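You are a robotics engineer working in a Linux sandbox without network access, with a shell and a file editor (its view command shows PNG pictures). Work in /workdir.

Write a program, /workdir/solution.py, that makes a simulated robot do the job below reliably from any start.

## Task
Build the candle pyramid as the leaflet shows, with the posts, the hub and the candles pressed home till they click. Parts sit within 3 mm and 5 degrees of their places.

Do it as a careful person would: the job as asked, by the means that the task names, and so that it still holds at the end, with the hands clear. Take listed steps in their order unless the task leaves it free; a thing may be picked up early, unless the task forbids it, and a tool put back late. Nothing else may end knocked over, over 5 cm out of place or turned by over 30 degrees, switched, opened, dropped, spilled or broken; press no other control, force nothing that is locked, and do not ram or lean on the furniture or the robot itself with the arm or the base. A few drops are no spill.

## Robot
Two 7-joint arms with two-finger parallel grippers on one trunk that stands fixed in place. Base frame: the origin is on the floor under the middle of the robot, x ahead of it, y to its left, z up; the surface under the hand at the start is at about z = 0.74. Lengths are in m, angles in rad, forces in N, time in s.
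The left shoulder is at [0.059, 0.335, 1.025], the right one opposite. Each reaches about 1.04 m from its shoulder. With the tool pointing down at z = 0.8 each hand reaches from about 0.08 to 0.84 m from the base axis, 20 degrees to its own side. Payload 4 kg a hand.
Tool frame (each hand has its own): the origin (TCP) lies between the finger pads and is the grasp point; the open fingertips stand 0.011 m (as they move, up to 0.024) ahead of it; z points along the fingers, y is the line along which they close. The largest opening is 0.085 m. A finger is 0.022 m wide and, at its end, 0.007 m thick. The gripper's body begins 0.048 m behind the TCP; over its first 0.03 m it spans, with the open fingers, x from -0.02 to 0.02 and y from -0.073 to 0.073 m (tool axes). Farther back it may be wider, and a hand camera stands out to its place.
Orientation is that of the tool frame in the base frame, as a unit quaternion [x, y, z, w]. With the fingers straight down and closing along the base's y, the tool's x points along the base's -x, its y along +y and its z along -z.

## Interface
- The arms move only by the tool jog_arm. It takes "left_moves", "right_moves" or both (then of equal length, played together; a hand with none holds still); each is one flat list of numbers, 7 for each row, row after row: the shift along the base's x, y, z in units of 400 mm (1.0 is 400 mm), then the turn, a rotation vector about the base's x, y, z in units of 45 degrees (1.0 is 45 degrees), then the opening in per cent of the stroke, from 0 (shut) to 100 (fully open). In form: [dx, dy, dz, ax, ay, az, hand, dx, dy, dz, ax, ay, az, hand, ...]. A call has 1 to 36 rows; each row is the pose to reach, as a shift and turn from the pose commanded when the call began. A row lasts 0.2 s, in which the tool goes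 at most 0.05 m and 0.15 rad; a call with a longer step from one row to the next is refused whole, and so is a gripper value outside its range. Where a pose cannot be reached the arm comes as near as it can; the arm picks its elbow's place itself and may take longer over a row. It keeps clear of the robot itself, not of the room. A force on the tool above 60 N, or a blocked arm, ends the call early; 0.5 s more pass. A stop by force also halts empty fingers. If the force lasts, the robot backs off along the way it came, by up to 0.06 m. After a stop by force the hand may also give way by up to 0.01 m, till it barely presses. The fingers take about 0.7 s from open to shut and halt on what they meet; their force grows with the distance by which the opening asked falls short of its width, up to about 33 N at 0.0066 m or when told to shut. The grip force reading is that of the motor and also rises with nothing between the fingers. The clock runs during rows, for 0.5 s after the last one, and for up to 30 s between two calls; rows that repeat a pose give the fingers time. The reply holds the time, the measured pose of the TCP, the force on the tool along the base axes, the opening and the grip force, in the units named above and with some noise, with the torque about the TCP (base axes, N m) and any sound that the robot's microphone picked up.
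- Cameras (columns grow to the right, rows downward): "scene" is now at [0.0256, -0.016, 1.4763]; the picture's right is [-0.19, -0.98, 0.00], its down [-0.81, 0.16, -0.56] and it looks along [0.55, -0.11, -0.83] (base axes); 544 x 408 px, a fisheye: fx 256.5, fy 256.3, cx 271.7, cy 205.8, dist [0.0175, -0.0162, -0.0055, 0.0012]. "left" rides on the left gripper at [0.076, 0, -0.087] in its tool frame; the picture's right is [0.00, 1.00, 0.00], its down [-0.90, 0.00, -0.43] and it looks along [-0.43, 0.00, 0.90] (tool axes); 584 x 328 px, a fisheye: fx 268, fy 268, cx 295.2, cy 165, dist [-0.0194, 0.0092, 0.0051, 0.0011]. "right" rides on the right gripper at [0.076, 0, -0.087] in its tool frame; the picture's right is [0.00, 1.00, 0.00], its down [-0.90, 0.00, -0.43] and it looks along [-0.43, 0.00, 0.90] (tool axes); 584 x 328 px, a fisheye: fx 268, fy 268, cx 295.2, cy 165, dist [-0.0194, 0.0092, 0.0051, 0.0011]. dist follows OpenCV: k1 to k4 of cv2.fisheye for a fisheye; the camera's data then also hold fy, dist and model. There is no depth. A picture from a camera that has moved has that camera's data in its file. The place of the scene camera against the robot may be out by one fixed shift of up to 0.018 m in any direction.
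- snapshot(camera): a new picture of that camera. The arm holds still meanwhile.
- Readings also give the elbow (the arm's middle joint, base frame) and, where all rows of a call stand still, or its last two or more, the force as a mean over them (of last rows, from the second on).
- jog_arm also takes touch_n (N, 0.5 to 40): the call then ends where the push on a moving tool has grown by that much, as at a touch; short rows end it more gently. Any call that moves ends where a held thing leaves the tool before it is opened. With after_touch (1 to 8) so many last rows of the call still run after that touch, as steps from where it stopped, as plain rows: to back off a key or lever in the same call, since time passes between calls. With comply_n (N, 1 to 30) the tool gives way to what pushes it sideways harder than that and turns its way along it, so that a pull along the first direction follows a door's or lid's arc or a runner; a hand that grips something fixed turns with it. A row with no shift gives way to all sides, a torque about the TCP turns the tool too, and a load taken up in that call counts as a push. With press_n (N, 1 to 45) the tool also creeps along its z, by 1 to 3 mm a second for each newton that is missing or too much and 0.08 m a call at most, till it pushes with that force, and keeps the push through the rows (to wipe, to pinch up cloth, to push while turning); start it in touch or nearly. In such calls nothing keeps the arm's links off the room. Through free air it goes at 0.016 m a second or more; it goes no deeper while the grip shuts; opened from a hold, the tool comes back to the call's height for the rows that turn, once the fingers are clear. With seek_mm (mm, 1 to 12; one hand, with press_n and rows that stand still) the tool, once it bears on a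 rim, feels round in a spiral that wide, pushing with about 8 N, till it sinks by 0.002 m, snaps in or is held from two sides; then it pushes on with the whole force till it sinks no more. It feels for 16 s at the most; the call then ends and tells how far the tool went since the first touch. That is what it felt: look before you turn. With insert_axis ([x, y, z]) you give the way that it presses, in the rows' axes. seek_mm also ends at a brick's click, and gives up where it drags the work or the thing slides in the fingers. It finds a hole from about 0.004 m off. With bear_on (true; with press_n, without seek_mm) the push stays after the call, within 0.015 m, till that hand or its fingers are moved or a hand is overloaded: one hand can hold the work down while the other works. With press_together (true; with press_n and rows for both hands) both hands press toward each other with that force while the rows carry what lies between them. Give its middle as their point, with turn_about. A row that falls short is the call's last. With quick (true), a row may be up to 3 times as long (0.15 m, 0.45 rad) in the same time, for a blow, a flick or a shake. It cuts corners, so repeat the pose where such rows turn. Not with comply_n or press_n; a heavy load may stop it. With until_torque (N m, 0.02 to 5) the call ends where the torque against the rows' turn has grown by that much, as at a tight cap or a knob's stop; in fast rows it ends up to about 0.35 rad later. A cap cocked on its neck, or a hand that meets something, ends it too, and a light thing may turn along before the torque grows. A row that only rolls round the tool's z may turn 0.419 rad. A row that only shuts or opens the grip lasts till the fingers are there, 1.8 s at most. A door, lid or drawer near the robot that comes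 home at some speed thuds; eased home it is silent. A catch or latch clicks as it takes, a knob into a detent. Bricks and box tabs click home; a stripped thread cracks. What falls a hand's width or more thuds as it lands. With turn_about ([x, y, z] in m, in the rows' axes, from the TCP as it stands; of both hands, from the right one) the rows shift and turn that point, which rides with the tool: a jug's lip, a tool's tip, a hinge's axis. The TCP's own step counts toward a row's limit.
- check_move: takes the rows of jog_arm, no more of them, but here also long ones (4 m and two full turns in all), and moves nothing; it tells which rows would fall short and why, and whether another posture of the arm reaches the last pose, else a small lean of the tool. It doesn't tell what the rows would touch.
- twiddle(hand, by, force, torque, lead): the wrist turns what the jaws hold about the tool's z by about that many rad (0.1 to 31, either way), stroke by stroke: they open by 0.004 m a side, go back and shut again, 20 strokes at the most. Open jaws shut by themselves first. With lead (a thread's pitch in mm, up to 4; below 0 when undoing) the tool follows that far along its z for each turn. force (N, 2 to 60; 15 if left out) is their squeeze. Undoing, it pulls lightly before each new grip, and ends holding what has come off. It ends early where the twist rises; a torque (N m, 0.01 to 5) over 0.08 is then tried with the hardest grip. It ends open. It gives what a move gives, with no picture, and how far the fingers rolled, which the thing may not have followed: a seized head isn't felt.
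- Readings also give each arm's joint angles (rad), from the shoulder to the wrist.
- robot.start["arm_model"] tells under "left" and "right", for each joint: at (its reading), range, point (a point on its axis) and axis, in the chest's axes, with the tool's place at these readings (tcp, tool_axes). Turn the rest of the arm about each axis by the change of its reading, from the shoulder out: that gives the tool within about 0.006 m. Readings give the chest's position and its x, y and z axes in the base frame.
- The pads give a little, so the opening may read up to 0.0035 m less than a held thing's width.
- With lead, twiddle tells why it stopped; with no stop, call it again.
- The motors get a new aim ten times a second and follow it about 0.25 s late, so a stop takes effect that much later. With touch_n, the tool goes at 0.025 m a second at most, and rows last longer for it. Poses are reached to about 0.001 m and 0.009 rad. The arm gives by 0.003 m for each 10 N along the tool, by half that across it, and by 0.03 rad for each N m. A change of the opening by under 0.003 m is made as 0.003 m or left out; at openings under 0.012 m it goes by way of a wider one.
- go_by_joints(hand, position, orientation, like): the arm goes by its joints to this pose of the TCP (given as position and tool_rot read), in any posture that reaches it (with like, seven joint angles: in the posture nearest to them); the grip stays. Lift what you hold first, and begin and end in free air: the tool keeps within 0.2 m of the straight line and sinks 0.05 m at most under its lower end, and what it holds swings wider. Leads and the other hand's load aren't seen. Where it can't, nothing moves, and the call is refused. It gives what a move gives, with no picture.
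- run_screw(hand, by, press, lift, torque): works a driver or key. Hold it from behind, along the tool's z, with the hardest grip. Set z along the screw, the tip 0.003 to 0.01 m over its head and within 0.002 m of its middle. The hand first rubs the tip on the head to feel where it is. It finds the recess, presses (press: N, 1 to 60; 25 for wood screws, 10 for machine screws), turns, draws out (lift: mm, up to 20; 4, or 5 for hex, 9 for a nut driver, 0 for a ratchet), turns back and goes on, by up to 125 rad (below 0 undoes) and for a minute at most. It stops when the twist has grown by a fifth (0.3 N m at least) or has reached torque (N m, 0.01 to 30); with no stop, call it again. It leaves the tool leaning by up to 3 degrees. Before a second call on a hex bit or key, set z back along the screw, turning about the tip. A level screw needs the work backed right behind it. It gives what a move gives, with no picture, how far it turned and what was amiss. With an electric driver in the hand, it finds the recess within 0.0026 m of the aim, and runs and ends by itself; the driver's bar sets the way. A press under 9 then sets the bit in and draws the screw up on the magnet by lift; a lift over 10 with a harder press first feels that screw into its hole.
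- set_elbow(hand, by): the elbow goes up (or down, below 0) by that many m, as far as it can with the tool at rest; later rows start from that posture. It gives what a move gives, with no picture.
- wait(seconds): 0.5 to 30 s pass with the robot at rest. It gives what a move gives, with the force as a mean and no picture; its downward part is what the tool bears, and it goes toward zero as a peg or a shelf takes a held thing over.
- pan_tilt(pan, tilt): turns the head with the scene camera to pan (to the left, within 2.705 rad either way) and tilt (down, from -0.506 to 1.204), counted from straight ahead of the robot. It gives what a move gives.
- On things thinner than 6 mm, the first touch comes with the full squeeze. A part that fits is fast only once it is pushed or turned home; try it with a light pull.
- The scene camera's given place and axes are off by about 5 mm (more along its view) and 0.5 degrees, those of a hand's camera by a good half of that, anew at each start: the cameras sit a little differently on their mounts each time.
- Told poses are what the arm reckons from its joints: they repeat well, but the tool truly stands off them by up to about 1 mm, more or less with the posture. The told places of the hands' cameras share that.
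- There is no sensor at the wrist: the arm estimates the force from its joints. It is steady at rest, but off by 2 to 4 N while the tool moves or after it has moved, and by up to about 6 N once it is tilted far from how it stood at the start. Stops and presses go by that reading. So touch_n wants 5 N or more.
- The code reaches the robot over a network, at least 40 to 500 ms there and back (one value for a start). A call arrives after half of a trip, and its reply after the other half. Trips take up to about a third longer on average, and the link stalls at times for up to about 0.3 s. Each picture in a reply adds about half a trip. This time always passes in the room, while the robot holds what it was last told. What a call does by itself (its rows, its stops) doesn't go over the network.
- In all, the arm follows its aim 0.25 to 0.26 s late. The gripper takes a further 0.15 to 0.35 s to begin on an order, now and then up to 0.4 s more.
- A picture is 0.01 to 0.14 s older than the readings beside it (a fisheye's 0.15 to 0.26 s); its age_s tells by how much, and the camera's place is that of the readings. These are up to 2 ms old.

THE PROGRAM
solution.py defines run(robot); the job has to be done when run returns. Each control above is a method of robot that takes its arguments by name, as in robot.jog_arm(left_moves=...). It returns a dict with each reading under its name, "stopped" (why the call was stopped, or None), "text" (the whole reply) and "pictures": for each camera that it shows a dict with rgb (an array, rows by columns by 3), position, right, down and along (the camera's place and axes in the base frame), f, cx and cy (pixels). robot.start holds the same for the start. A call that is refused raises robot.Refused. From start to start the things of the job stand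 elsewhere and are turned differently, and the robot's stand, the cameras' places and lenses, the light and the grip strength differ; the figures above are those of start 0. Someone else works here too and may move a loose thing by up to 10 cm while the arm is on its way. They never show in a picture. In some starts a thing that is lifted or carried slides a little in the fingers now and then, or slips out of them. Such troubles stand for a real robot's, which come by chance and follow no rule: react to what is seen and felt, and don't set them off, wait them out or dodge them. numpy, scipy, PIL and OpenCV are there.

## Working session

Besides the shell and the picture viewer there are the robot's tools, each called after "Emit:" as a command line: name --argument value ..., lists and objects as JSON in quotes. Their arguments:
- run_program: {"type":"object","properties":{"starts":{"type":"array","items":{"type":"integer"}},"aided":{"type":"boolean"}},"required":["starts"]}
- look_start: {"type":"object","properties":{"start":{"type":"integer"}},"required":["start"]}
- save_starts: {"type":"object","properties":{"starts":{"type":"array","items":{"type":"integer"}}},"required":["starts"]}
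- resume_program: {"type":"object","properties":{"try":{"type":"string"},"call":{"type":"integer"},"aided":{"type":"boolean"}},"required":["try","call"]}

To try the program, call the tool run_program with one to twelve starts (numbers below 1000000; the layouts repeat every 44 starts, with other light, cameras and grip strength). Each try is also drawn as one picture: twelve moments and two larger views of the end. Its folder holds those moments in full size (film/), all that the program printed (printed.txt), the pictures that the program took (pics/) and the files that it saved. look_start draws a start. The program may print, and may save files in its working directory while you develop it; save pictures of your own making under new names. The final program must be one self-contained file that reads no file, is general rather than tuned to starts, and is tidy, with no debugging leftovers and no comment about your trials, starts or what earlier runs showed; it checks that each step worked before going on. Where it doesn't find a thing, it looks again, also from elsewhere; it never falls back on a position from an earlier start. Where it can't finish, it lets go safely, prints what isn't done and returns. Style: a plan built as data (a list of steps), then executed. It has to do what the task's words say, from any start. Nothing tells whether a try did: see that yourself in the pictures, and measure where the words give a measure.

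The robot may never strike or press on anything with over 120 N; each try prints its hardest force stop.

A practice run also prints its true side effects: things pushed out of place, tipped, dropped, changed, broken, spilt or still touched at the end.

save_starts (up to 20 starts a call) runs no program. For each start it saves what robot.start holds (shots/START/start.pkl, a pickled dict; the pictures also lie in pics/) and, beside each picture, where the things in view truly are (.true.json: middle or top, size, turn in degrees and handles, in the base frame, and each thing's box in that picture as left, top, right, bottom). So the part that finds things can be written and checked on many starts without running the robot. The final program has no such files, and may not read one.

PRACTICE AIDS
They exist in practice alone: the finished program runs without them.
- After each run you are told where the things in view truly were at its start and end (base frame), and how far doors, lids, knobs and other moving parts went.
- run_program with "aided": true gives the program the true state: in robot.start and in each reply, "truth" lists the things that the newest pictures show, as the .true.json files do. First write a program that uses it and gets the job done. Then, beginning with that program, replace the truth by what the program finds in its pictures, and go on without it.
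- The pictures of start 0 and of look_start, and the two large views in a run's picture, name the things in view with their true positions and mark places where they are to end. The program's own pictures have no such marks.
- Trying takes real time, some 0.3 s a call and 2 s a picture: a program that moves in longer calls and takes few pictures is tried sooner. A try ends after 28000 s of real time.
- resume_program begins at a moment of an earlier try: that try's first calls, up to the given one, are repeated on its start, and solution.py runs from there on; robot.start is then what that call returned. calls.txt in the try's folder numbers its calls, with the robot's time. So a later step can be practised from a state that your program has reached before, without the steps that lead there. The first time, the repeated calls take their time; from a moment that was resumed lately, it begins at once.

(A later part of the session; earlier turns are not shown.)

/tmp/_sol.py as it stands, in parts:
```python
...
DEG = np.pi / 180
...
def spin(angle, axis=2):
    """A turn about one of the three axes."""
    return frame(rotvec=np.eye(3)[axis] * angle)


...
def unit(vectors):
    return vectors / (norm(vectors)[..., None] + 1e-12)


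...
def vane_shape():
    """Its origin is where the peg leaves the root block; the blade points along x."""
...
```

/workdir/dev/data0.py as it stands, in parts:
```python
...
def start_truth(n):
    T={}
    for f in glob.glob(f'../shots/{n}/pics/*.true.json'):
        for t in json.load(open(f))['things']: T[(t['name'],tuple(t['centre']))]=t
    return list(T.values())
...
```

```bash
cd /workdir/dev; cat p1.py g1.py logs.py data0.py mock.py build.py lib.py
```

```text
Kind = namedtuple("Kind", "shape grip_at width spins pitches entry")
ROUND = np.arange(24) * 15 * DEG
KINDS = {
    "spindle": Kind(spindle_shape(), (0, 0, 175), 8, ROUND, (0, 15, 30), 16),
    "snowman": Kind(snowman_shape(), (0, 0, 48), 18, ROUND, (10, 20, 30), 8),
    "tree": Kind(tree_shape(), (0, 0, 42), 20, ROUND, (10, 20, 30), 8),
    "post": Kind(post_shape(), (0, 0, 150), 20, ROUND, (0, 15,30), 13),
    "beam": Kind(beam_shape(), (0, 0, 25.5), 26, (0, np.pi), (0,15,-15), 55),
    "candle": Kind(candle_shape(), (0, 0, 68), 14, ROUND, (0, 15), 14),
    "hub": Kind(hub_shape(), (0, 0, 42.5), 16, ROUND, (0,15), 15),
    "vane": Kind(vane_shape(), (13, 0, 27), 12, (0,), (0, 12, -12, 24), 13),
}
NAMES={'pyramid base':'base','stage spindle':'spindle','snowman':'snowman','fir tree':'tree','cross beam':'beam','wooden vane':'vane','turned post':'post','vane hub':'hub','red candle':'candle'}
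class Scene:
    def __init__(s, robot):
        s.robot=robot; s.hands=[Hand(robot,'left'),Hand(robot,'right')]; s.bodies=[]; s.floor=0.74; DEV['scene']=s
    def named(s,n): return [b for b in s.bodies if b.name==n]
    def room(s,hand,*without):
        other=[h for h in s.hands if h is not hand][0]
        return Room([b for b in s.bodies if b not in without and b is not hand.load]+[Body('arm',wrist_shape(),other.pose)],s.floor)
    def travel(s,hand,pose): hand.follow(s.room(hand).route(hand,pose))
    def park(s,hand):
        goal=placed(tool_down(hand.sign*60*DEG),(0.36,hand.sign*0.56,1.08))
        if gap(hand.pose,goal)[0]>0.01: s.travel(hand,goal)
    def use(s,hand):
        for h in s.hands:
            if h is not hand: s.park(h)
        dz=hand.posture(hand.pose)[1][2]-hand.elbow[2]
        if dz>0.02: hand.read(s.robot.set_elbow(hand=hand.side,by=float(dz))); note('elbow',dz,hand.posture(hand.pose)[1][2]-hand.elbow[2])
def aim_at(point,yaw,pitch,dist):
    t=tool_down(yaw,pitch); c=t@CAMERA_IN_TOOL
    return placed(t,np.array(point)-c[:3,2]*dist-c[:3,3])
def view_pose(s,hand,point,yaw,pitch,dist):
    room=s.room(hand)
    o=sorted((abs(dy)/40+abs(dp)/15+abs(dd)/.05,dy,dp,dd) for dy in range(-180,180,15) for dp in (0,10,-10,20,-20,-30,-40) for dd in (0,.04,-.04,.08))
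    for _,dy,dp,dd in o:
        p=aim_at(point,yaw+dy*DEG,pitch+dp*DEG,dist+dd)
        if hand.strain(p)<0.8 and room.leeway(hand,p)>0.025: note('view',dy,dp,dd); return p
def truth(name):
    return [(t['centre'],t['yaw'],t['tilt'],t['foot_top_z']) for t in DEV['truth'] if NAMES.get(t['name'])==name]
def plan(s,part,seats):
    k=KINDS[part.name]; best=(np.inf,)
    for hand in s.hands:
        room=s.room(hand,part); room=Room([b for b in s.bodies if b is not part],s.floor)
        for flip,pitch in [(f,p) for f in ((0,np.pi) if part.name=='vane' else (0,)) for p in k.pitches]:
            g=frame(np.array(k.grip_at)*MM)@tool_down(flip,pitch*DEG)
            def cheapest(poses,opening):
                top=(np.inf,None)
                for c,i in sorted((hand.strain(shifted(p,UP*(k.entry+22)*MM))**2*4+lean(p@spin(np.pi,0))*0.5+norm(p[:2,3]-hand.shoulder[:2])+0.1*abs(hand.posture(p)[3]-np.pi),i) for i,p in enumerate(poses) if max(hand.strain(p),hand.strain(shifted(p,UP*(k.entry+22)*MM)))<1):
                    if c>=top[0]: break
                    c+=max(room.crowding(poses[i],opening),room.crowding(shifted(poses[i],UP*0.03),opening))
                    if c<top[0]: top=(c,i)
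                return top
            picks=[part.pose@spin(a)@g for a in k.spins]; goals=[(j,seat@spin(a)@g) for j,seat in enumerate(seats) for a in k.spins]
            c2,j=cheapest([p for _,p in goals],(k.width+10)*MM)
            for extra,pen in ((22,0),(14,0.5),(8,1.5)):
                c1,i=cheapest(picks,(k.width+extra)*MM)
                if c1+c2+pen+flip/4<best[0]: best=(c1+c2+pen+flip/4,hand,inverse(part.pose)@picks[i],(k.width+extra)*MM,*goals[j],pitch)
    if not np.isfinite(best[0]): raise Trouble('no grasp '+part.name)
    note('plan',part.name,best[0],best[1].side,'pitch',best[-1],'open',best[3]*1000)
    return best[1:-1]
def report(tag,b,before): note(tag,b.name,diff(before,b.pose),'sup',b.support,b.contrast,b.seen,'sd',np.sqrt(np.diag(b.spread))*[1000,1000,1000,57,57,57]); dev_state(tag+' '+b.name)
def pick(s,part,seats):
    k=KINDS[part.name]; hand,grasp,opening,j,goal=plan(s,part,seats); s.use(hand); hand.grip=opening
    pre=part.pose@grasp@frame((0,0,-0.055)); s.travel(hand,pre); V=[hand.look()]
    if part.name=='vane':
        hand.glide(pre@frame((0,0.04,-0.02))); V.append(hand.look()); hand.glide(pre@frame((0,-0.04,-0.02))); V.append(hand.look())
    b=part.pose
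    fr=(frame(carry(part.pose,(0.03,0,0))),np.array([4*MM]*3+[6*DEG]*3)) if part.name=='vane' else resting(part,tilt=1*DEG if part.name in('spindle','post','candle') else .2*DEG,turn=3*DEG if part.name in ('beam','hub','spindle') else 1e-4)
    fit({part:fr},V,s.bodies); report('pre',part,b)
    hand.glide(part.pose@grasp@frame((0,0,-0.04))); hand.glide(part.pose@grasp,touch_n=10); hand.set_grip(0)
    part.ride_on(hand); hand.load=part; part.local=inverse(grasp)
    hand.glide(shifted(hand.pose,UP*0.035),0.01)
    return hand,j,goal
def onto(part,seat):
    k=KINDS[part.name]
    return min((seat@spin(a) for a in (k.spins if len(k.spins)<5 else [heading(inverse(seat)@part.pose)])),key=lambda p:gap(p,part.pose)[1])
def held(hand): return hand.pose,np.array([1.5*MM,.4*MM,1.5*MM,.4*DEG,2*DEG,.5*DEG])
def place(s,part,host,seats,click,host_fr,side=0):
    k=KINDS[part.name]; hand,j,goal=pick(s,part,[host.pose@x for x in seats]); seat=seats.pop(j)
    at=lambda h:shifted(onto(part,host.pose@seat),UP*h*MM)@inverse(part.local)
    s.travel(hand,shifted(goal,UP*(k.entry+22)*MM))
    V=[]
    if side:
        p=hand.pose
        for y in (side,-side): hand.glide(p@frame((0,y,0))); V.append(hand.look())
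        b=host.pose; fit({host:host_fr(host)},V,s.bodies,reaches=(5,3,2)); report('host',host,b)
        b=part.pose; fit({part:held(hand)},V[-1:],s.bodies,reaches=(5,3,2)); report('held',part,b)
        hand.glide(at(k.entry+10))
    else:
        for h in (k.entry+22,k.entry+8):
            hand.glide(at(h)); V=[hand.look()]; b,c=part.pose,host.pose
            fit({part:held(hand),host:host_fr(host)},V,s.bodies,reaches=(5,3,2)); report('host',host,c); report('held',part,b)
    hand.glide(at(k.entry+4)); hand.glide(at(k.entry+4))
    hand.play(line(hand.pose,at(-8),0.002)[:36],touch_n=6); note('TOUCH',part.name,diff(onto(part,host.pose@seat),part.pose))
    if click:
        for f in (8,12,16,20,25):
            r=hand.play([hand.pose]*6,press_n=f,insert_axis=[0,0,-1]); note('PRESS',f,diff(onto(part,host.pose@seat),part.pose))
            if 'heard' in r['text']: break
    hand.set_grip((k.width+10)*MM); hand.load=None; part.ride_on(host); part.pose=onto(part,host.pose@seat)
    up=shifted(hand.pose,UP*0.06); hand.play(line(hand.pose,up,0.02)); hand.glide(up); hand.look(); dev_state('after '+part.name); note('TRUTH',truth(part.name)[:6],'model',show(part.pose))
def turn(s,hand,rotor,angle):
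    k=KINDS[rotor.name]; best=(np.inf,)
    for hand,pitch in [(h,p) for h in s.hands for p in (0,10,20,30)]:
        for a in ROUND:
            g=rotor.pose@frame(np.array(k.grip_at)*MM)@spin(a)@tool_down(0,pitch*DEG); ab=frame(rotor.pose[:3,3])
            arc=[ab@spin(t)@inverse(ab)@g for t in np.linspace(0,angle,int(abs(angle)/0.1)+2)]
            c=max(hand.strain(p) for p in arc)+pitch/100
            if c<best[0]: best=(c,arc,hand)
    hand=best[2]; arc=best[1]; s.use(hand); hand.grip=0.035; note('turn',angle/DEG,best[0])
    s.travel(hand,shifted(arc[0],UP*0.07)); hand.glide(arc[0],touch_n=10); hand.set_grip(0); hand.follow(arc[1:]); hand.set_grip(0.035)
    rotor.pose=ab@spin(angle)@inverse(ab)@rotor.pose; hand.glide(shifted(hand.pose,UP*0.07)); hand.look(); note('TRUTH',truth(rotor.name),show(rotor.pose))
def run(robot):
    try: go(robot)
    finally: dev_save()
def go(robot):
    s=Scene(robot); B=s.bodies
    def add(n,x,y,z=0.74,yaw=0,shape=None): B.append(Body(n,shape or KINDS[n].shape,frame((x,y,z),(0,0,yaw*DEG)))); return B[-1]
    base=add('base',.5976,-.113,yaw=97.8,shape=base_shape()); spindle=add('spindle',.772,.177,yaw=-163); add('snowman',.412,.009); add('tree',.424,.243); add('tree',.382,.122)
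    beam=add('beam',.351,-.116,yaw=88); add('post',.61,.27,.745); add('post',.61,.215,.745); hub=add('hub',.513,.103,yaw=173)
    for i in range(4): add('candle',.498-i*.003,.35-i*.045,.744)
    add('rack',.609,.177,yaw=90,shape=rack_shape(250,70)); add('rack',.493,.283,yaw=86.5,shape=rack_shape(170,45)); add('rack',.382,-.34,yaw=90,shape=rack_shape(170,50,22)); add('rack',.53,-.335,yaw=90,shape=rack_shape(170,50,22))
    add('leaflet',.753,-.183,yaw=-1.2,shape=leaflet_shape()); add('vane',.381,-.40,.762)
    for x,y,yaw in ((.618,-.307,-131),(.48,-.531,-70),(.391,-.516,-86),(.683,-.462,-140)):
        P=spin(yaw*DEG)@spin(10.6*DEG,1)@spin(-29.8*DEG,0); add('vane',0,0).pose=placed(P,np.array([x,y,.747])-P[:3,:3]@np.array([41.5,0,2])*MM)
    for hand in s.hands:
        s.use(hand); V=[]
        for yaw,pitch,d in ((20,0,.3),(80,10,.24),(140,-5,.2),(200,-15,.22),(260,0,.27)):
            s.travel(hand,view_pose(s,hand,carry(base.pose,(0,0,.024)),hand.sign*yaw*DEG,pitch*DEG,d)); V.append(hand.look())
        b=base.pose; fit({base:resting(base,rise=.01*MM)},V,B,mount=np.array([3*MM]*3+[.3*DEG]*3)); report('cal',base,b); note('mount',diff(np.eye(4),hand.mount_error))
    flat=lambda b:resting(b,shift=1.5*MM,turn=1*DEG,rise=.2*MM,tilt=.05*DEG)
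    top=lambda b:(b.pose,np.array([.5*MM,.5*MM,.5*MM,1.5*DEG,1.5*DEG,5*DEG]))
    hubf=lambda b:(b.pose,np.array([1.5*MM,1.5*MM,1*MM,.7*DEG,.7*DEG,8*DEG]))
    S=lambda pts,z:[frame(np.array([*p,z])*MM) for p in pts]
    place(s,spindle,base,S([(0,0)],8),False,flat,0.0)
    hand=s.hands[0]; V=[]
    for yaw in (30,110):
        s.travel(hand,view_pose(s,hand,carry(spindle.pose,(0,0,.1)),yaw*DEG,15*DEG,.24)); V.append(hand.look())
    res=[]
    for a in range(0,120,10):
        c=Body('s',spindle.shape,spindle.pose@spin(a*DEG)); fit({c:(c.pose,np.array([.5*MM,.5*MM,4*MM,2*DEG,2*DEG,5*DEG]))},V,[base]); res.append((c.support,a,c))
    c=max(res)[2]; b=spindle.pose; spindle.pose=c.pose; note('spindle',diff(b,c.pose),c.support)
    rings=S(RING_SEATS,26)
    for p in s.named('tree')+s.named('snowman'):
        a=min((wrap(150*DEG-heading(spindle.pose)-np.arctan2(r[1,3],r[0,3])) for r in rings),key=abs)
        if abs(a)>40*DEG: turn(s,hand,spindle,a)
        place(s,p,spindle,rings,False,top)
    seats=S(POST_SEATS,11)
    for p in s.named('post'): place(s,p,base,seats,True,flat)
    DEV['s']=s
    place(s,beam,base,S([(0,0)],159),False,flat,0.035)
    seats=S(CUP_SEATS,24)
    for p in s.named('candle'): place(s,p,base,seats,True,flat)
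    place(s,hub,base,S([(0,0)],198.5),True,flat,0.06)
    seats=[spin(k*60*DEG)@frame((VANE_RADIUS*MM,0,.0182)) for k in range(6)]
    for p in s.named('vane'):
        try: plan(s,p,[hub.pose@x for x in seats])
        except Trouble: turn(s,s.hands[1],hub,60*DEG)
        place(s,p,hub,seats,False,hubf)

def near_pose(s,hand,point,yaw,pitch,dist):
    room=s.room(hand)
    o=sorted((abs(dy)/40+abs(dp)/15+abs(dd)/.05,dy,dp,dd) for dy in range(-180,180,15) for dp in (0,10,-10,20,-20,-30,-40) for dd in (0,.04,-.04,.08))
    for _,dy,dp,dd in o:
        p=aimed_at(point,yaw+dy*DEG,pitch+dp*DEG,dist+dd)
        if hand.strain(p)<0.8 and room.leeway(hand,p)>0.03: return p
def run(robot):
    try: go(robot)
    finally: dev_save()
def go(robot):
    s=Scene(robot)
    for h in s.hands: h.straighten()
    s.survey()
    T=DEV['truth'] or pickle.load(open('/tmp/truth.pkl','rb')); s.floor=0.78
    for t in T:
        c=t['centre']
        for n,sh in (('stage spindle',spindle_shape),('turned post',post_shape),('snowman',snowman_shape),('fir tree',tree_shape),('red candle',candle_shape)):
            if t['name']==n: s.bodies.append(Body('x',sh(),frame((c[0],c[1],0.745))))
        if t['name']=='pyramid base': base=np.array(c); s.bodies.append(Body('leaflet',leaflet_shape(),frame((c[0]+0.15,c[1]-0.07,0.74)))); s.bodies.append(Body('leaflet',leaflet_shape(),frame((c[0]+0.15,c[1]+0.07,0.74))))
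    odd=[t for t in T if t['name']=='wooden vane' and not (30<t['tilt']<34 and t['centre'][2]<.749) and not(t['tilt']<3 and abs(t['centre'][2]-.764)<.0011)]
    hand=s.hands[1]
    for t in odd+[t for t in T if t['name']=='wooden vane' and t not in odd][:1]:
        for yaw in (-30,-150,-270):
            s.travel(hand,near_pose(s,hand,np.array(t['centre']),yaw*DEG,0,0.2)); hand.look(); dev_state('vane')
    for hand in s.hands[::-1]:
        s.use(hand)
        for yaw,pitch,d in ((30,10,.26),(100,5,.2),(180,-15,.22),(265,0,.25)):
            s.travel(hand,near_pose(s,hand,base,hand.sign*yaw*DEG,pitch*DEG,d)); hand.look(); dev_state('base')
from lib import *
import glob
def shape_of(name,cache={}):
    if name not in cache:
        f=globals().get(name.replace(' ','_')+'_shape'); cache[name]=(KINDS[name].shape if 'KINDS' in globals() and name in KINDS else f() if f and name!='rack' else None)
    return cache[name]
def load(run):
    d=run if os.path.isdir(str(run)) else glob.glob(f'/workdir/runs/{int(run):03d}_*')[0]
    L=pickle.load(open(d+'/log.pkl','rb'))
    for p in L:
        if p['rgb'].ndim<3: p['rgb']=cv2.imdecode(p['rgb'],1)
    return L
class H:
    def __init__(s,m): s.mount_error=m
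def view_of(p,hand=None):
    v=View(p,hand or H(p.get('mount',np.eye(4))),Body('f',finger_shape(round(p['opening']/MM)),p['tool']) if 'tool' in p else None); v.pic=p; return v
def bodies_of(p): return [Body(n,shape_of(n),P) for n,P in p.get('bodies',[]) if shape_of(n)]
if __name__=='__main__':
    # logs.py run scale idx[:name|:full] ...
    L=load(sys.argv[1]); ims=[]
    if len(sys.argv)==2: print([(i,p['hand'][0],p['tag']) for i,p in enumerate(L)]); sys.exit()
    for a in sys.argv[3:]:
        i,*n=a.split(':'); p=L[int(i)]; v=view_of(p); B=bodies_of(p); sc=float(sys.argv[2])
        if n and n[0]=='raw': box=[int(x) for x in n[1].split(',')] if len(n)>1 else (0,0,584,328); im=cv2.resize(p['rgb'][box[1]:box[3],box[0]:box[2],::-1],None,fx=sc,fy=sc,interpolation=cv2.INTER_CUBIC)
        else: im=draw(v,[b for b in B if not n or n[0]=='all' or b.name in n[0].split(',')],B,scale=sc,box=[int(x) for x in n[1].split(',')] if len(n)>1 else None if n else (0,0,584,328))
        cv2.putText(im,f"{i} {p['tag']}",(3,12),0,0.45,(0,255,255),1); ims.append(im)
    sheet(ims,'/workdir/v/a.png',1760)
from label import *
SH=dict(base=base_shape(),spindle=spindle_shape(),snowman=snowman_shape(),tree=tree_shape(),post=post_shape(),beam=beam_shape(),candle=candle_shape(),hub=hub_shape(),vane=vane_shape())
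KIND={'pyramid base':'base','stage spindle':'spindle','snowman':'snowman','fir tree':'tree','cross beam':'beam','wooden vane':'vane','turned post':'post','vane hub':'hub','red candle':'candle'}
def truth_body(t):
    k=KIND[t['name']]; c=np.array(t['centre'])
    if k=='vane':
        if 28<t['tilt']<36: P=spin(t['yaw']*DEG)@spin(10.7*DEG,1)@spin(-31.6*DEG,0)
        elif t['tilt']<4: P=spin(t['yaw']*DEG)
        else: return None
        return Body(k,SH[k],placed(P,c-P[:3,:3]@np.array([42,0,2])*MM))
    return Body(k,SH[k],frame((c[0],c[1],t['foot_top_z'][0]),(0,0,t['yaw']*DEG)))
def start_truth(n):
    T={}
    for f in glob.glob(f'../shots/{n}/pics/*.true.json'):
        for t in json.load(open(f))['things']: T[(t['name'],tuple(t['centre']))]=t
    return list(T.values())
def mount_of(s,side):
    m=s['arm_model'][side]; R=np.array(s['chest axes']).T@np.array(m['tool_axes']).T
    T=frame(s[side+'_position'],Rotation.from_matrix(R).as_rotvec()); return T,inverse(T)@View(s['pictures'][side]).told
import pickle,sys,numpy as np,runpy,os
from scipy.spatial.transform import Rotation as R
class Mock:
    class Refused(Exception): pass
    def __init__(s,n):
        s.start=pickle.load(open(f'/workdir/shots/{n}/start.pkl','rb')); s.st={k:v for k,v in s.start.items() if k not in('pictures','arm_model')}; s.st['text']=''
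        s.G=runpy.run_path('/workdir/solution.py'); s.h={k:s.G['Hand'](s,k) for k in ('left','right')}
    def jog_arm(s,left_moves=None,right_moves=None,**k):
        for side,m in (('left',left_moves),('right',right_moves)):
            if m is None: continue
            m=np.reshape(m,(-1,7)); assert len(m)<=36
            p0=np.array(s.st[side+'_position']); R0=R.from_quat(s.st[side+'_tool_rot']); pl,Rl=p0,R0; h=s.h[side]
            for r in m:
                p=p0+r[:3]*.4; Q=R.from_rotvec(r[3:6]*np.pi/4)*R0
                assert np.linalg.norm(p-pl)<=.05 and (Q*Rl.inv()).magnitude()<=.15,(np.linalg.norm(p-pl),(Q*Rl.inv()).magnitude()); pl,Rl=p,Q
                T=s.G['frame'](p,Q.as_rotvec()); _,el,_,ro=h.posture(T); q=list(s.st[side+' _'[1]+'joint angles']); last=np.pi-h.sign*q[6]
                ro=np.clip(last+s.G['wrap'](ro-last),.2,6.08); q[6]=(np.pi-ro)*h.sign; s.st[side+'_joint angles']=q
            s.st[side+'_position']=p; s.st[side+'_tool_rot']=Q.as_quat(); s.st[side+'_elbow']=el; s.st[side+'_opening']=max(m[-1,6]*.00085,.014); s.st['time']+=len(m)*.2+.7
        return dict(s.st)
    def go_by_joints(s,hand,position,orientation,like):
        s.st[hand+'_position']=position; s.st[hand+'_tool_rot']=orientation; s.st[hand+'_joint angles']=like; return dict(s.st)
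    def set_elbow(s,**k): return dict(s.st)
    def wait(s,**k): return dict(s.st)
    def snapshot(s,camera):
        p=dict(s.start['pictures'][camera]); T=s.G['frame'](s.st[camera+'_position'],R.from_quat(s.st[camera+'_tool_rot']).as_rotvec())@s.G['CAMERA_IN_TOOL']
        p.update(rgb=np.full_like(p['rgb'],90),position=T[:3,3],right=T[:3,0],down=T[:3,1],along=T[:3,2]); return dict(pictures={camera:p},truth=[])
if __name__=='__main__':
    os.makedirs('/tmp/mock',exist_ok=True); os.chdir('/tmp/mock'); m=Mock(int(sys.argv[1])); m.G['run'](m)
import glob,sys,re
fs=sorted(glob.glob('/workdir/dev/src/*.py'))
s=''.join(open(f).read() for f in fs)
if len(sys.argv)>1 and sys.argv[1]=='final':
    s=''.join(l for l in s.splitlines(True) if not l.rstrip().endswith('#DEV'))
elif len(sys.argv)>1: s+=''.join(open(f).read() for f in sys.argv[1:])
s=s.rstrip('\n')+'\n'
compile(s,'solution.py','exec'); open('/workdir/solution.py','w').write(s); print(s.count('\n'),'lines')
import glob,pickle,sys,time,json,os
_src=''.join(open(f).read() for f in sorted(glob.glob(os.path.dirname(os.path.abspath(__file__))+'/src/*.py')))
open('/tmp/_sol.py','w').write(_src)
exec(compile(_src,'/tmp/_sol.py','exec'))
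np.set_printoptions(suppress=True,linewidth=200,precision=2)
if 'colour_chances' not in globals():
    def colour_chances(rgb): return np.full((8,)+rgb.shape[:2],200,np.uint8)
class FakeHand:
    def __init__(s,e=np.zeros(6)): s.mount_error=frame(e[:3],e[3:])
def draw(view,bodies,others=(),scale=4,pad=14,box=None):
    out=[visible_outline(b,view,list(bodies)+list(others)) for b in bodies]
    px=np.vstack([o[1] for o in out]); bd=np.concatenate([o[4] for o in out])
    if box is None:
        if not len(px): return np.zeros((10,10,3),np.uint8)
        lo=np.maximum(px.min(0)-pad,0).astype(int); hi=np.minimum(px.max(0)+pad,view.size).astype(int)
    else: lo,hi=np.array(box[:2]),np.array(box[2:])
    im=cv2.resize((255*(view.rgb[lo[1]:hi[1],lo[0]:hi[0],::-1]/255)**0.8).astype(np.uint8),None,fx=scale,fy=scale,interpolation=cv2.INTER_CUBIC)
    for p,b in zip((px-lo+0.5)*scale-0.5,bd): cv2.circle(im,tuple((p*16).round().astype(int)),14 if scale>2 else 8,(255,0,255) if b else (255,255,0),-1,cv2.LINE_AA,4)
    return im
def sheet(ims,out,width=1700):
    rows=[[]]
    for a in ims:
        if sum(b.shape[1]+3 for b in rows[-1])+a.shape[1]>width and rows[-1]: rows.append([])
        rows[-1].append(a)
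    R=[]
    for r in rows:
        h=max(a.shape[0] for a in r); R.append(np.hstack([np.pad(a,((0,h-a.shape[0]+3),(0,3),(0,0))) for a in r]))
    w=max(a.shape[1] for a in R); cv2.imwrite(out,np.vstack([np.pad(a,((0,0),(0,w-a.shape[1]),(0,0))) for a in R]))
def shapefit(make,params,free,groups,rounds=5,reach=3):
    """groups: list of (body, views, freedom fn). Gauss-Newton on shape parameters and poses."""
    from scipy.spatial import cKDTree
    params=dict(params)
    for it in range(rounds):
        sh=make(**params); alts=[make(**{**params,k:params[k]+0.3}) for k in free]
        n=len(free)+6*len(groups); H=np.zeros((n,n)); g=np.zeros(n); H[:len(free),:len(free)]+=np.eye(len(free))*0.3
        for gi,(b,views,fr) in enumerate(groups):
            b.shape=sh; fit({b:fr(b)},views,reaches=(reach,2)); about,sig=fr(b); o=len(free)+6*gi
            H[o:o+6,o:o+6]+=np.diag(1/sig**2)
            for v in views:
                P,px,nm,col,bd=visible_outline(b,v,[])
                if len(P)<3: continue
                J=np.zeros((len(P),n)); J[:,o:o+6]=motion_rates(pixel_rates(v,P,px,nm),P,about); ok=np.ones(len(P),bool)
                for k,a in enumerate(alts):
                    P2,px2,nm2,_,_=visible_outline(Body('',a,b.pose),v,[])
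                    d,j=cKDTree(np.c_[P2,nm2*0.002]).query(np.c_[P,nm*0.002]); ok&=d<0.0018
                    J[:,k]=((px2[j]-px)*(nm+nm2[j])/2).sum(1)/0.3
                off,mer,_=edge_candidates(v,px,nm,col,bd,reach)
                wd=max(0.7,reach/2*0.7**it); lk=mer*np.exp(-0.5*(off/wd)**2); t=lk.sum(1)+1e-9; w=t/(t+0.15)*ok; r=(lk*off).sum(1)/t
                H+=J.T@(J*w[:,None]); g+=J.T@(w*r)
        d=np.linalg.solve(H,g)
        for k,x in zip(free,d): params[k]+=float(np.clip(x*1.3,-1.5,1.5))
    sd=np.sqrt(np.diag(np.linalg.inv(H)))
    print(', '.join(f'{k}={params[k]:.2f}({s:.2f})' for k,s in zip(free,sd)),'support',[round(g[0].support,2) for g in groups])
    for b,views,fr in groups: b.shape=make(**params); fit({b:fr(b)},views,reaches=(2,2))
    return params
```

View /workdir/start0/pics/000_scene.png

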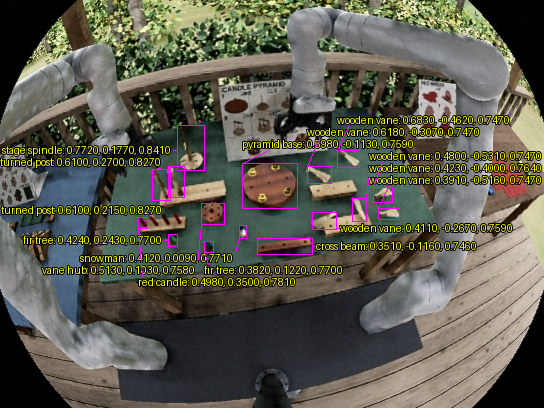

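```bash
cd /workdir/dev; cat t24.py; cat > t28.py <<'EOF'
from data0 import *
for n in range(20):
    T=start_truth(n)
    b=[t for t in T if t['name']=='pyramid base']; bm=[t for t in T if t['name']=='cross beam']
    f=lambda t:f"({t['centre'][0]:.2f},{t['centre'][1]:.2f} {t['yaw']:.0f})"
    far=[t['name'][-5:]+f(t)+f"{np.hypot(t['centre'][0]-.059,abs(t['centre'][1])-.335):.2f}" for t in T if np.hypot(t['centre'][0]-.059,abs(t['centre'][1])-.335)>.68 and t['name']!='pyramid base']
    print(n,len(T),'base',*map(f,b),'beam',*map(f,bm),'far',*far)
EOF
python3 t28.py
```

```text
from lib import *
from scipy.spatial import ConvexHull
# stable poses of the vane
sh=vane_shape(); P=sh.corners*1000
vol=[(33.8*11.8*11.8,(11.1,0,5.9)),(6.8*6.8*13,(0,0,-6.5)),(2*63.7*30,(60,0,5.8))]
com=sum(v*np.array(c) for v,c in vol)/sum(v for v,c in vol); print(com)
h=ConvexHull(P)
for eq,s in zip(h.equations,h.simplices):
    n=eq[:3]; d=-(com@n+eq[3]); q=com+n*d; T=P[s]; w=np.linalg.lstsq(np.r_[T.T,[[1,1,1]]],np.r_[q,1],rcond=None)[0]
    if w.min()>-0.12:
        up=-n; pitch=np.degrees(np.arcsin(-up[0])); roll=np.degrees(np.arctan2(up[1],up[2])); print(f'pitch {pitch:.1f} roll {roll:.1f} tilt {np.degrees(np.arccos(up[2])):.0f} com h {d:.1f} origin z {-eq[3]:.1f} centre z {-eq[3]+up@[41.5,0,2]:.1f}',w.round(2))
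0 16 base (0.60,-0.11 -82) beam (0.35,-0.12 88) far indle(0.77,0.18 -163)0.73
1 16 base (0.56,0.02 85) beam (0.37,0.02 -78) far indle(0.75,0.27 83)0.70
2 16 base (0.61,-0.04 -90) beam (0.43,-0.05 -101) far owman(0.75,0.13 12)0.72  tree(0.78,0.39 -89)0.72
3 16 base (0.60,-0.10 -96) beam (0.37,-0.04 -90) far
4 16 base (0.53,0.01 -97) beam (0.37,0.02 -81) far indle(0.77,0.24 36)0.71
5 16 base (0.63,-0.14 -96) beam (0.43,-0.10 -114) far indle(0.77,0.16 18)0.73  vane(0.74,-0.32 -113)0.68
6 16 base (0.60,0.06 -84) beam (0.41,0.11 -91) far
7 16 base (0.52,-0.13 -92) beam (0.30,-0.07 -87) far
8 16 base (0.62,-0.09 -85) beam (0.48,-0.13 -88) far
9 16 base (0.65,0.02 -97) beam (0.45,-0.01 85) far  tree(0.82,0.43 178)0.77  vane(0.74,-0.14 -28)0.71  vane(0.75,-0.32 -38)0.69
10 16 base (0.56,-0.04 -90) beam (0.36,-0.04 -89) far owman(0.69,-0.08 -58)0.68
11 16 base (0.65,0.01 -89) beam (0.46,-0.01 -101) far  vane(0.80,-0.27 -64)0.75
12 16 base (0.64,0.01 -1) beam (0.42,0.09 -96) far
13 16 base (0.49,0.02 -86) beam (0.32,0.06 95) far
14 16 base (0.67,-0.10 2) beam (0.52,-0.04 -76) far indle(0.77,0.10 -84)0.75  vane(0.81,-0.33 106)0.75  vane(0.84,-0.45 80)0.79  post(0.76,0.26 -84)0.70  post(0.76,0.20 -84)0.71
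15 16 base (0.70,0.02 -5) beam (0.50,0.10 -92) far indle(0.95,0.25 -53)0.89  vane(0.79,-0.14 -26)0.76  vane(0.81,-0.32 -104)0.75
16 16 base (0.51,0.01 -90) beam (0.33,0.01 63) far
17 16 base (0.66,0.02 -91) beam (0.49,0.03 -84) far indle(0.79,0.48 -3)0.74  tree(0.89,0.18 64)0.84  vane(0.76,-0.14 160)0.73
18 16 base (0.65,-0.14 -90) beam (0.51,-0.15 85) far indle(0.85,0.14 163)0.82  vane(0.76,-0.33 -98)0.70
19 16 base (0.54,-0.15 164) beam (0.36,-0.15 110) far
```

```bash
cd /workdir/dev; cat > t29.py <<'EOF'
from lib import *
from scipy.spatial import ConvexHull
# quasi-static settling of the vane from a release attitude
P=vane_shape().corners*1000
vol=[(33.8*11.8*11.8,(11.1,0,5.9)),(6.8*6.8*13,(0,0,-6.5)),(2*63.7*30,(60,0,5.8))]
com=sum(v*np.array(c) for v,c in vol)/sum(v for v,c in vol); Q=P-com
def settle(pitch,roll):
    up=(spin(pitch*DEG,1)@spin(roll*DEG,0))[2,:3].copy()
    for i in range(6000):
        q=Q[np.argmin(Q@up)]; g=-q+(q@up)*up; up=unit(up-g*1e-4*(1 if i<5000 else .2))
    return np.degrees(np.arcsin(-up[0])),np.degrees(np.arctan2(up[1],up[2])),(-Q@up).max()
for pitch in (-10,0,10,20):
    print(pitch,' '.join(f"{r}>{settle(pitch,r)[1]:.0f}" for r in range(-180,180,10)))
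up=lambda p,r:(spin(p*DEG,1)@spin(r*DEG,0))[2,:3]
print([(r,round(min((-Q@up(p,r)).max() for p in range(-20,21)),1)) for r in range(-180,180,10)])
EOF
python3 t29.py
```

```text
-10 -180>167 -170>167 -160>167 -150>167 -140>167 -130>-77 -120>-77 -110>-77 -100>-77 -90>-77 -80>-77 -70>-77 -60>-77 -50>-77 -40>-45 -30>-33 -20>-33 -10>-33 0>-33 10>-33 20>-33 30>90 40>90 50>90 60>90 70>90 80>90 90>90 100>129 110>129 120>129 130>129 140>167 150>167 160>167 170>167
0 -180>167 -170>167 -160>167 -150>167 -140>167 -130>-93 -120>-77 -110>-77 -100>-77 -90>-77 -80>-77 -70>-77 -60>-77 -50>-77 -40>-45 -30>-33 -20>-33 -10>-33 0>-33 10>-33 20>-33 30>90 40>90 50>90 60>90 70>90 80>90 90>90 100>129 110>129 120>129 130>129 140>167 150>167 160>167 170>167
10 -180>167 -170>167 -160>167 -150>167 -140>167 -130>167 -120>-77 -110>-77 -100>-77 -90>-77 -80>-77 -70>-77 -60>-77 -50>-77 -40>-39 -30>-33 -20>-33 -10>-33 0>-33 10>-33 20>-33 30>90 40>90 50>90 60>90 70>90 80>90 90>129 100>129 110>129 120>129 130>164 140>167 150>167 160>167 170>167
20 -180>167 -170>167 -160>167 -150>167 -140>167 -130>167 -120>-77 -110>-77 -100>-77 -90>-77 -80>-77 -70>-77 -60>-77 -50>-45 -40>-39 -30>-33 -20>-33 -10>-33 0>-33 10>-33 20>-33 30>-33 40>90 50>90 60>90 70>90 80>90 90>129 100>129 110>129 120>129 130>167 140>167 150>167 160>167 170>167
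[(-180, np.float64(9.3)), (-170, np.float64(10.8)), (-160, np.float64(12.2)), (-150, np.float64(13.2)), (-140, np.float64(13.9)), (-130, np.float64(13.9)), (-120, np.float64(13.6)), (-110, np.float64(13.4)), (-100, np.float64(12.5)), (-90, np.float64(11.0)), (-80, np.float64(10.8)), (-70, np.float64(10.9)), (-60, np.float64(11.3)), (-50, np.float64(11.7)), (-40, np.float64(11.6)), (-30, np.float64(11.6)), (-20, np.float64(13.1)), (-10, np.float64(14.7)), (0, np.float64(15.7)), (10, np.float64(16.8)), (20, np.float64(17.5)), (30, np.float64(17.6)), (40, np.float64(17.3)), (50, np.float64(16.3)), (60, np.float64(14.8)), (70, np.float64(13.6)), (80, np.float64(12.2)), (90, np.float64(11.0)), (100, np.float64(11.0)), (110, np.float64(10.6)), (120, np.float64(9.8)), (130, np.float64(8.9)), (140, np.float64(8.7)), (150, np.float64(8.5)), (160, np.float64(8.2)), (170, np.float64(8.3))]
```

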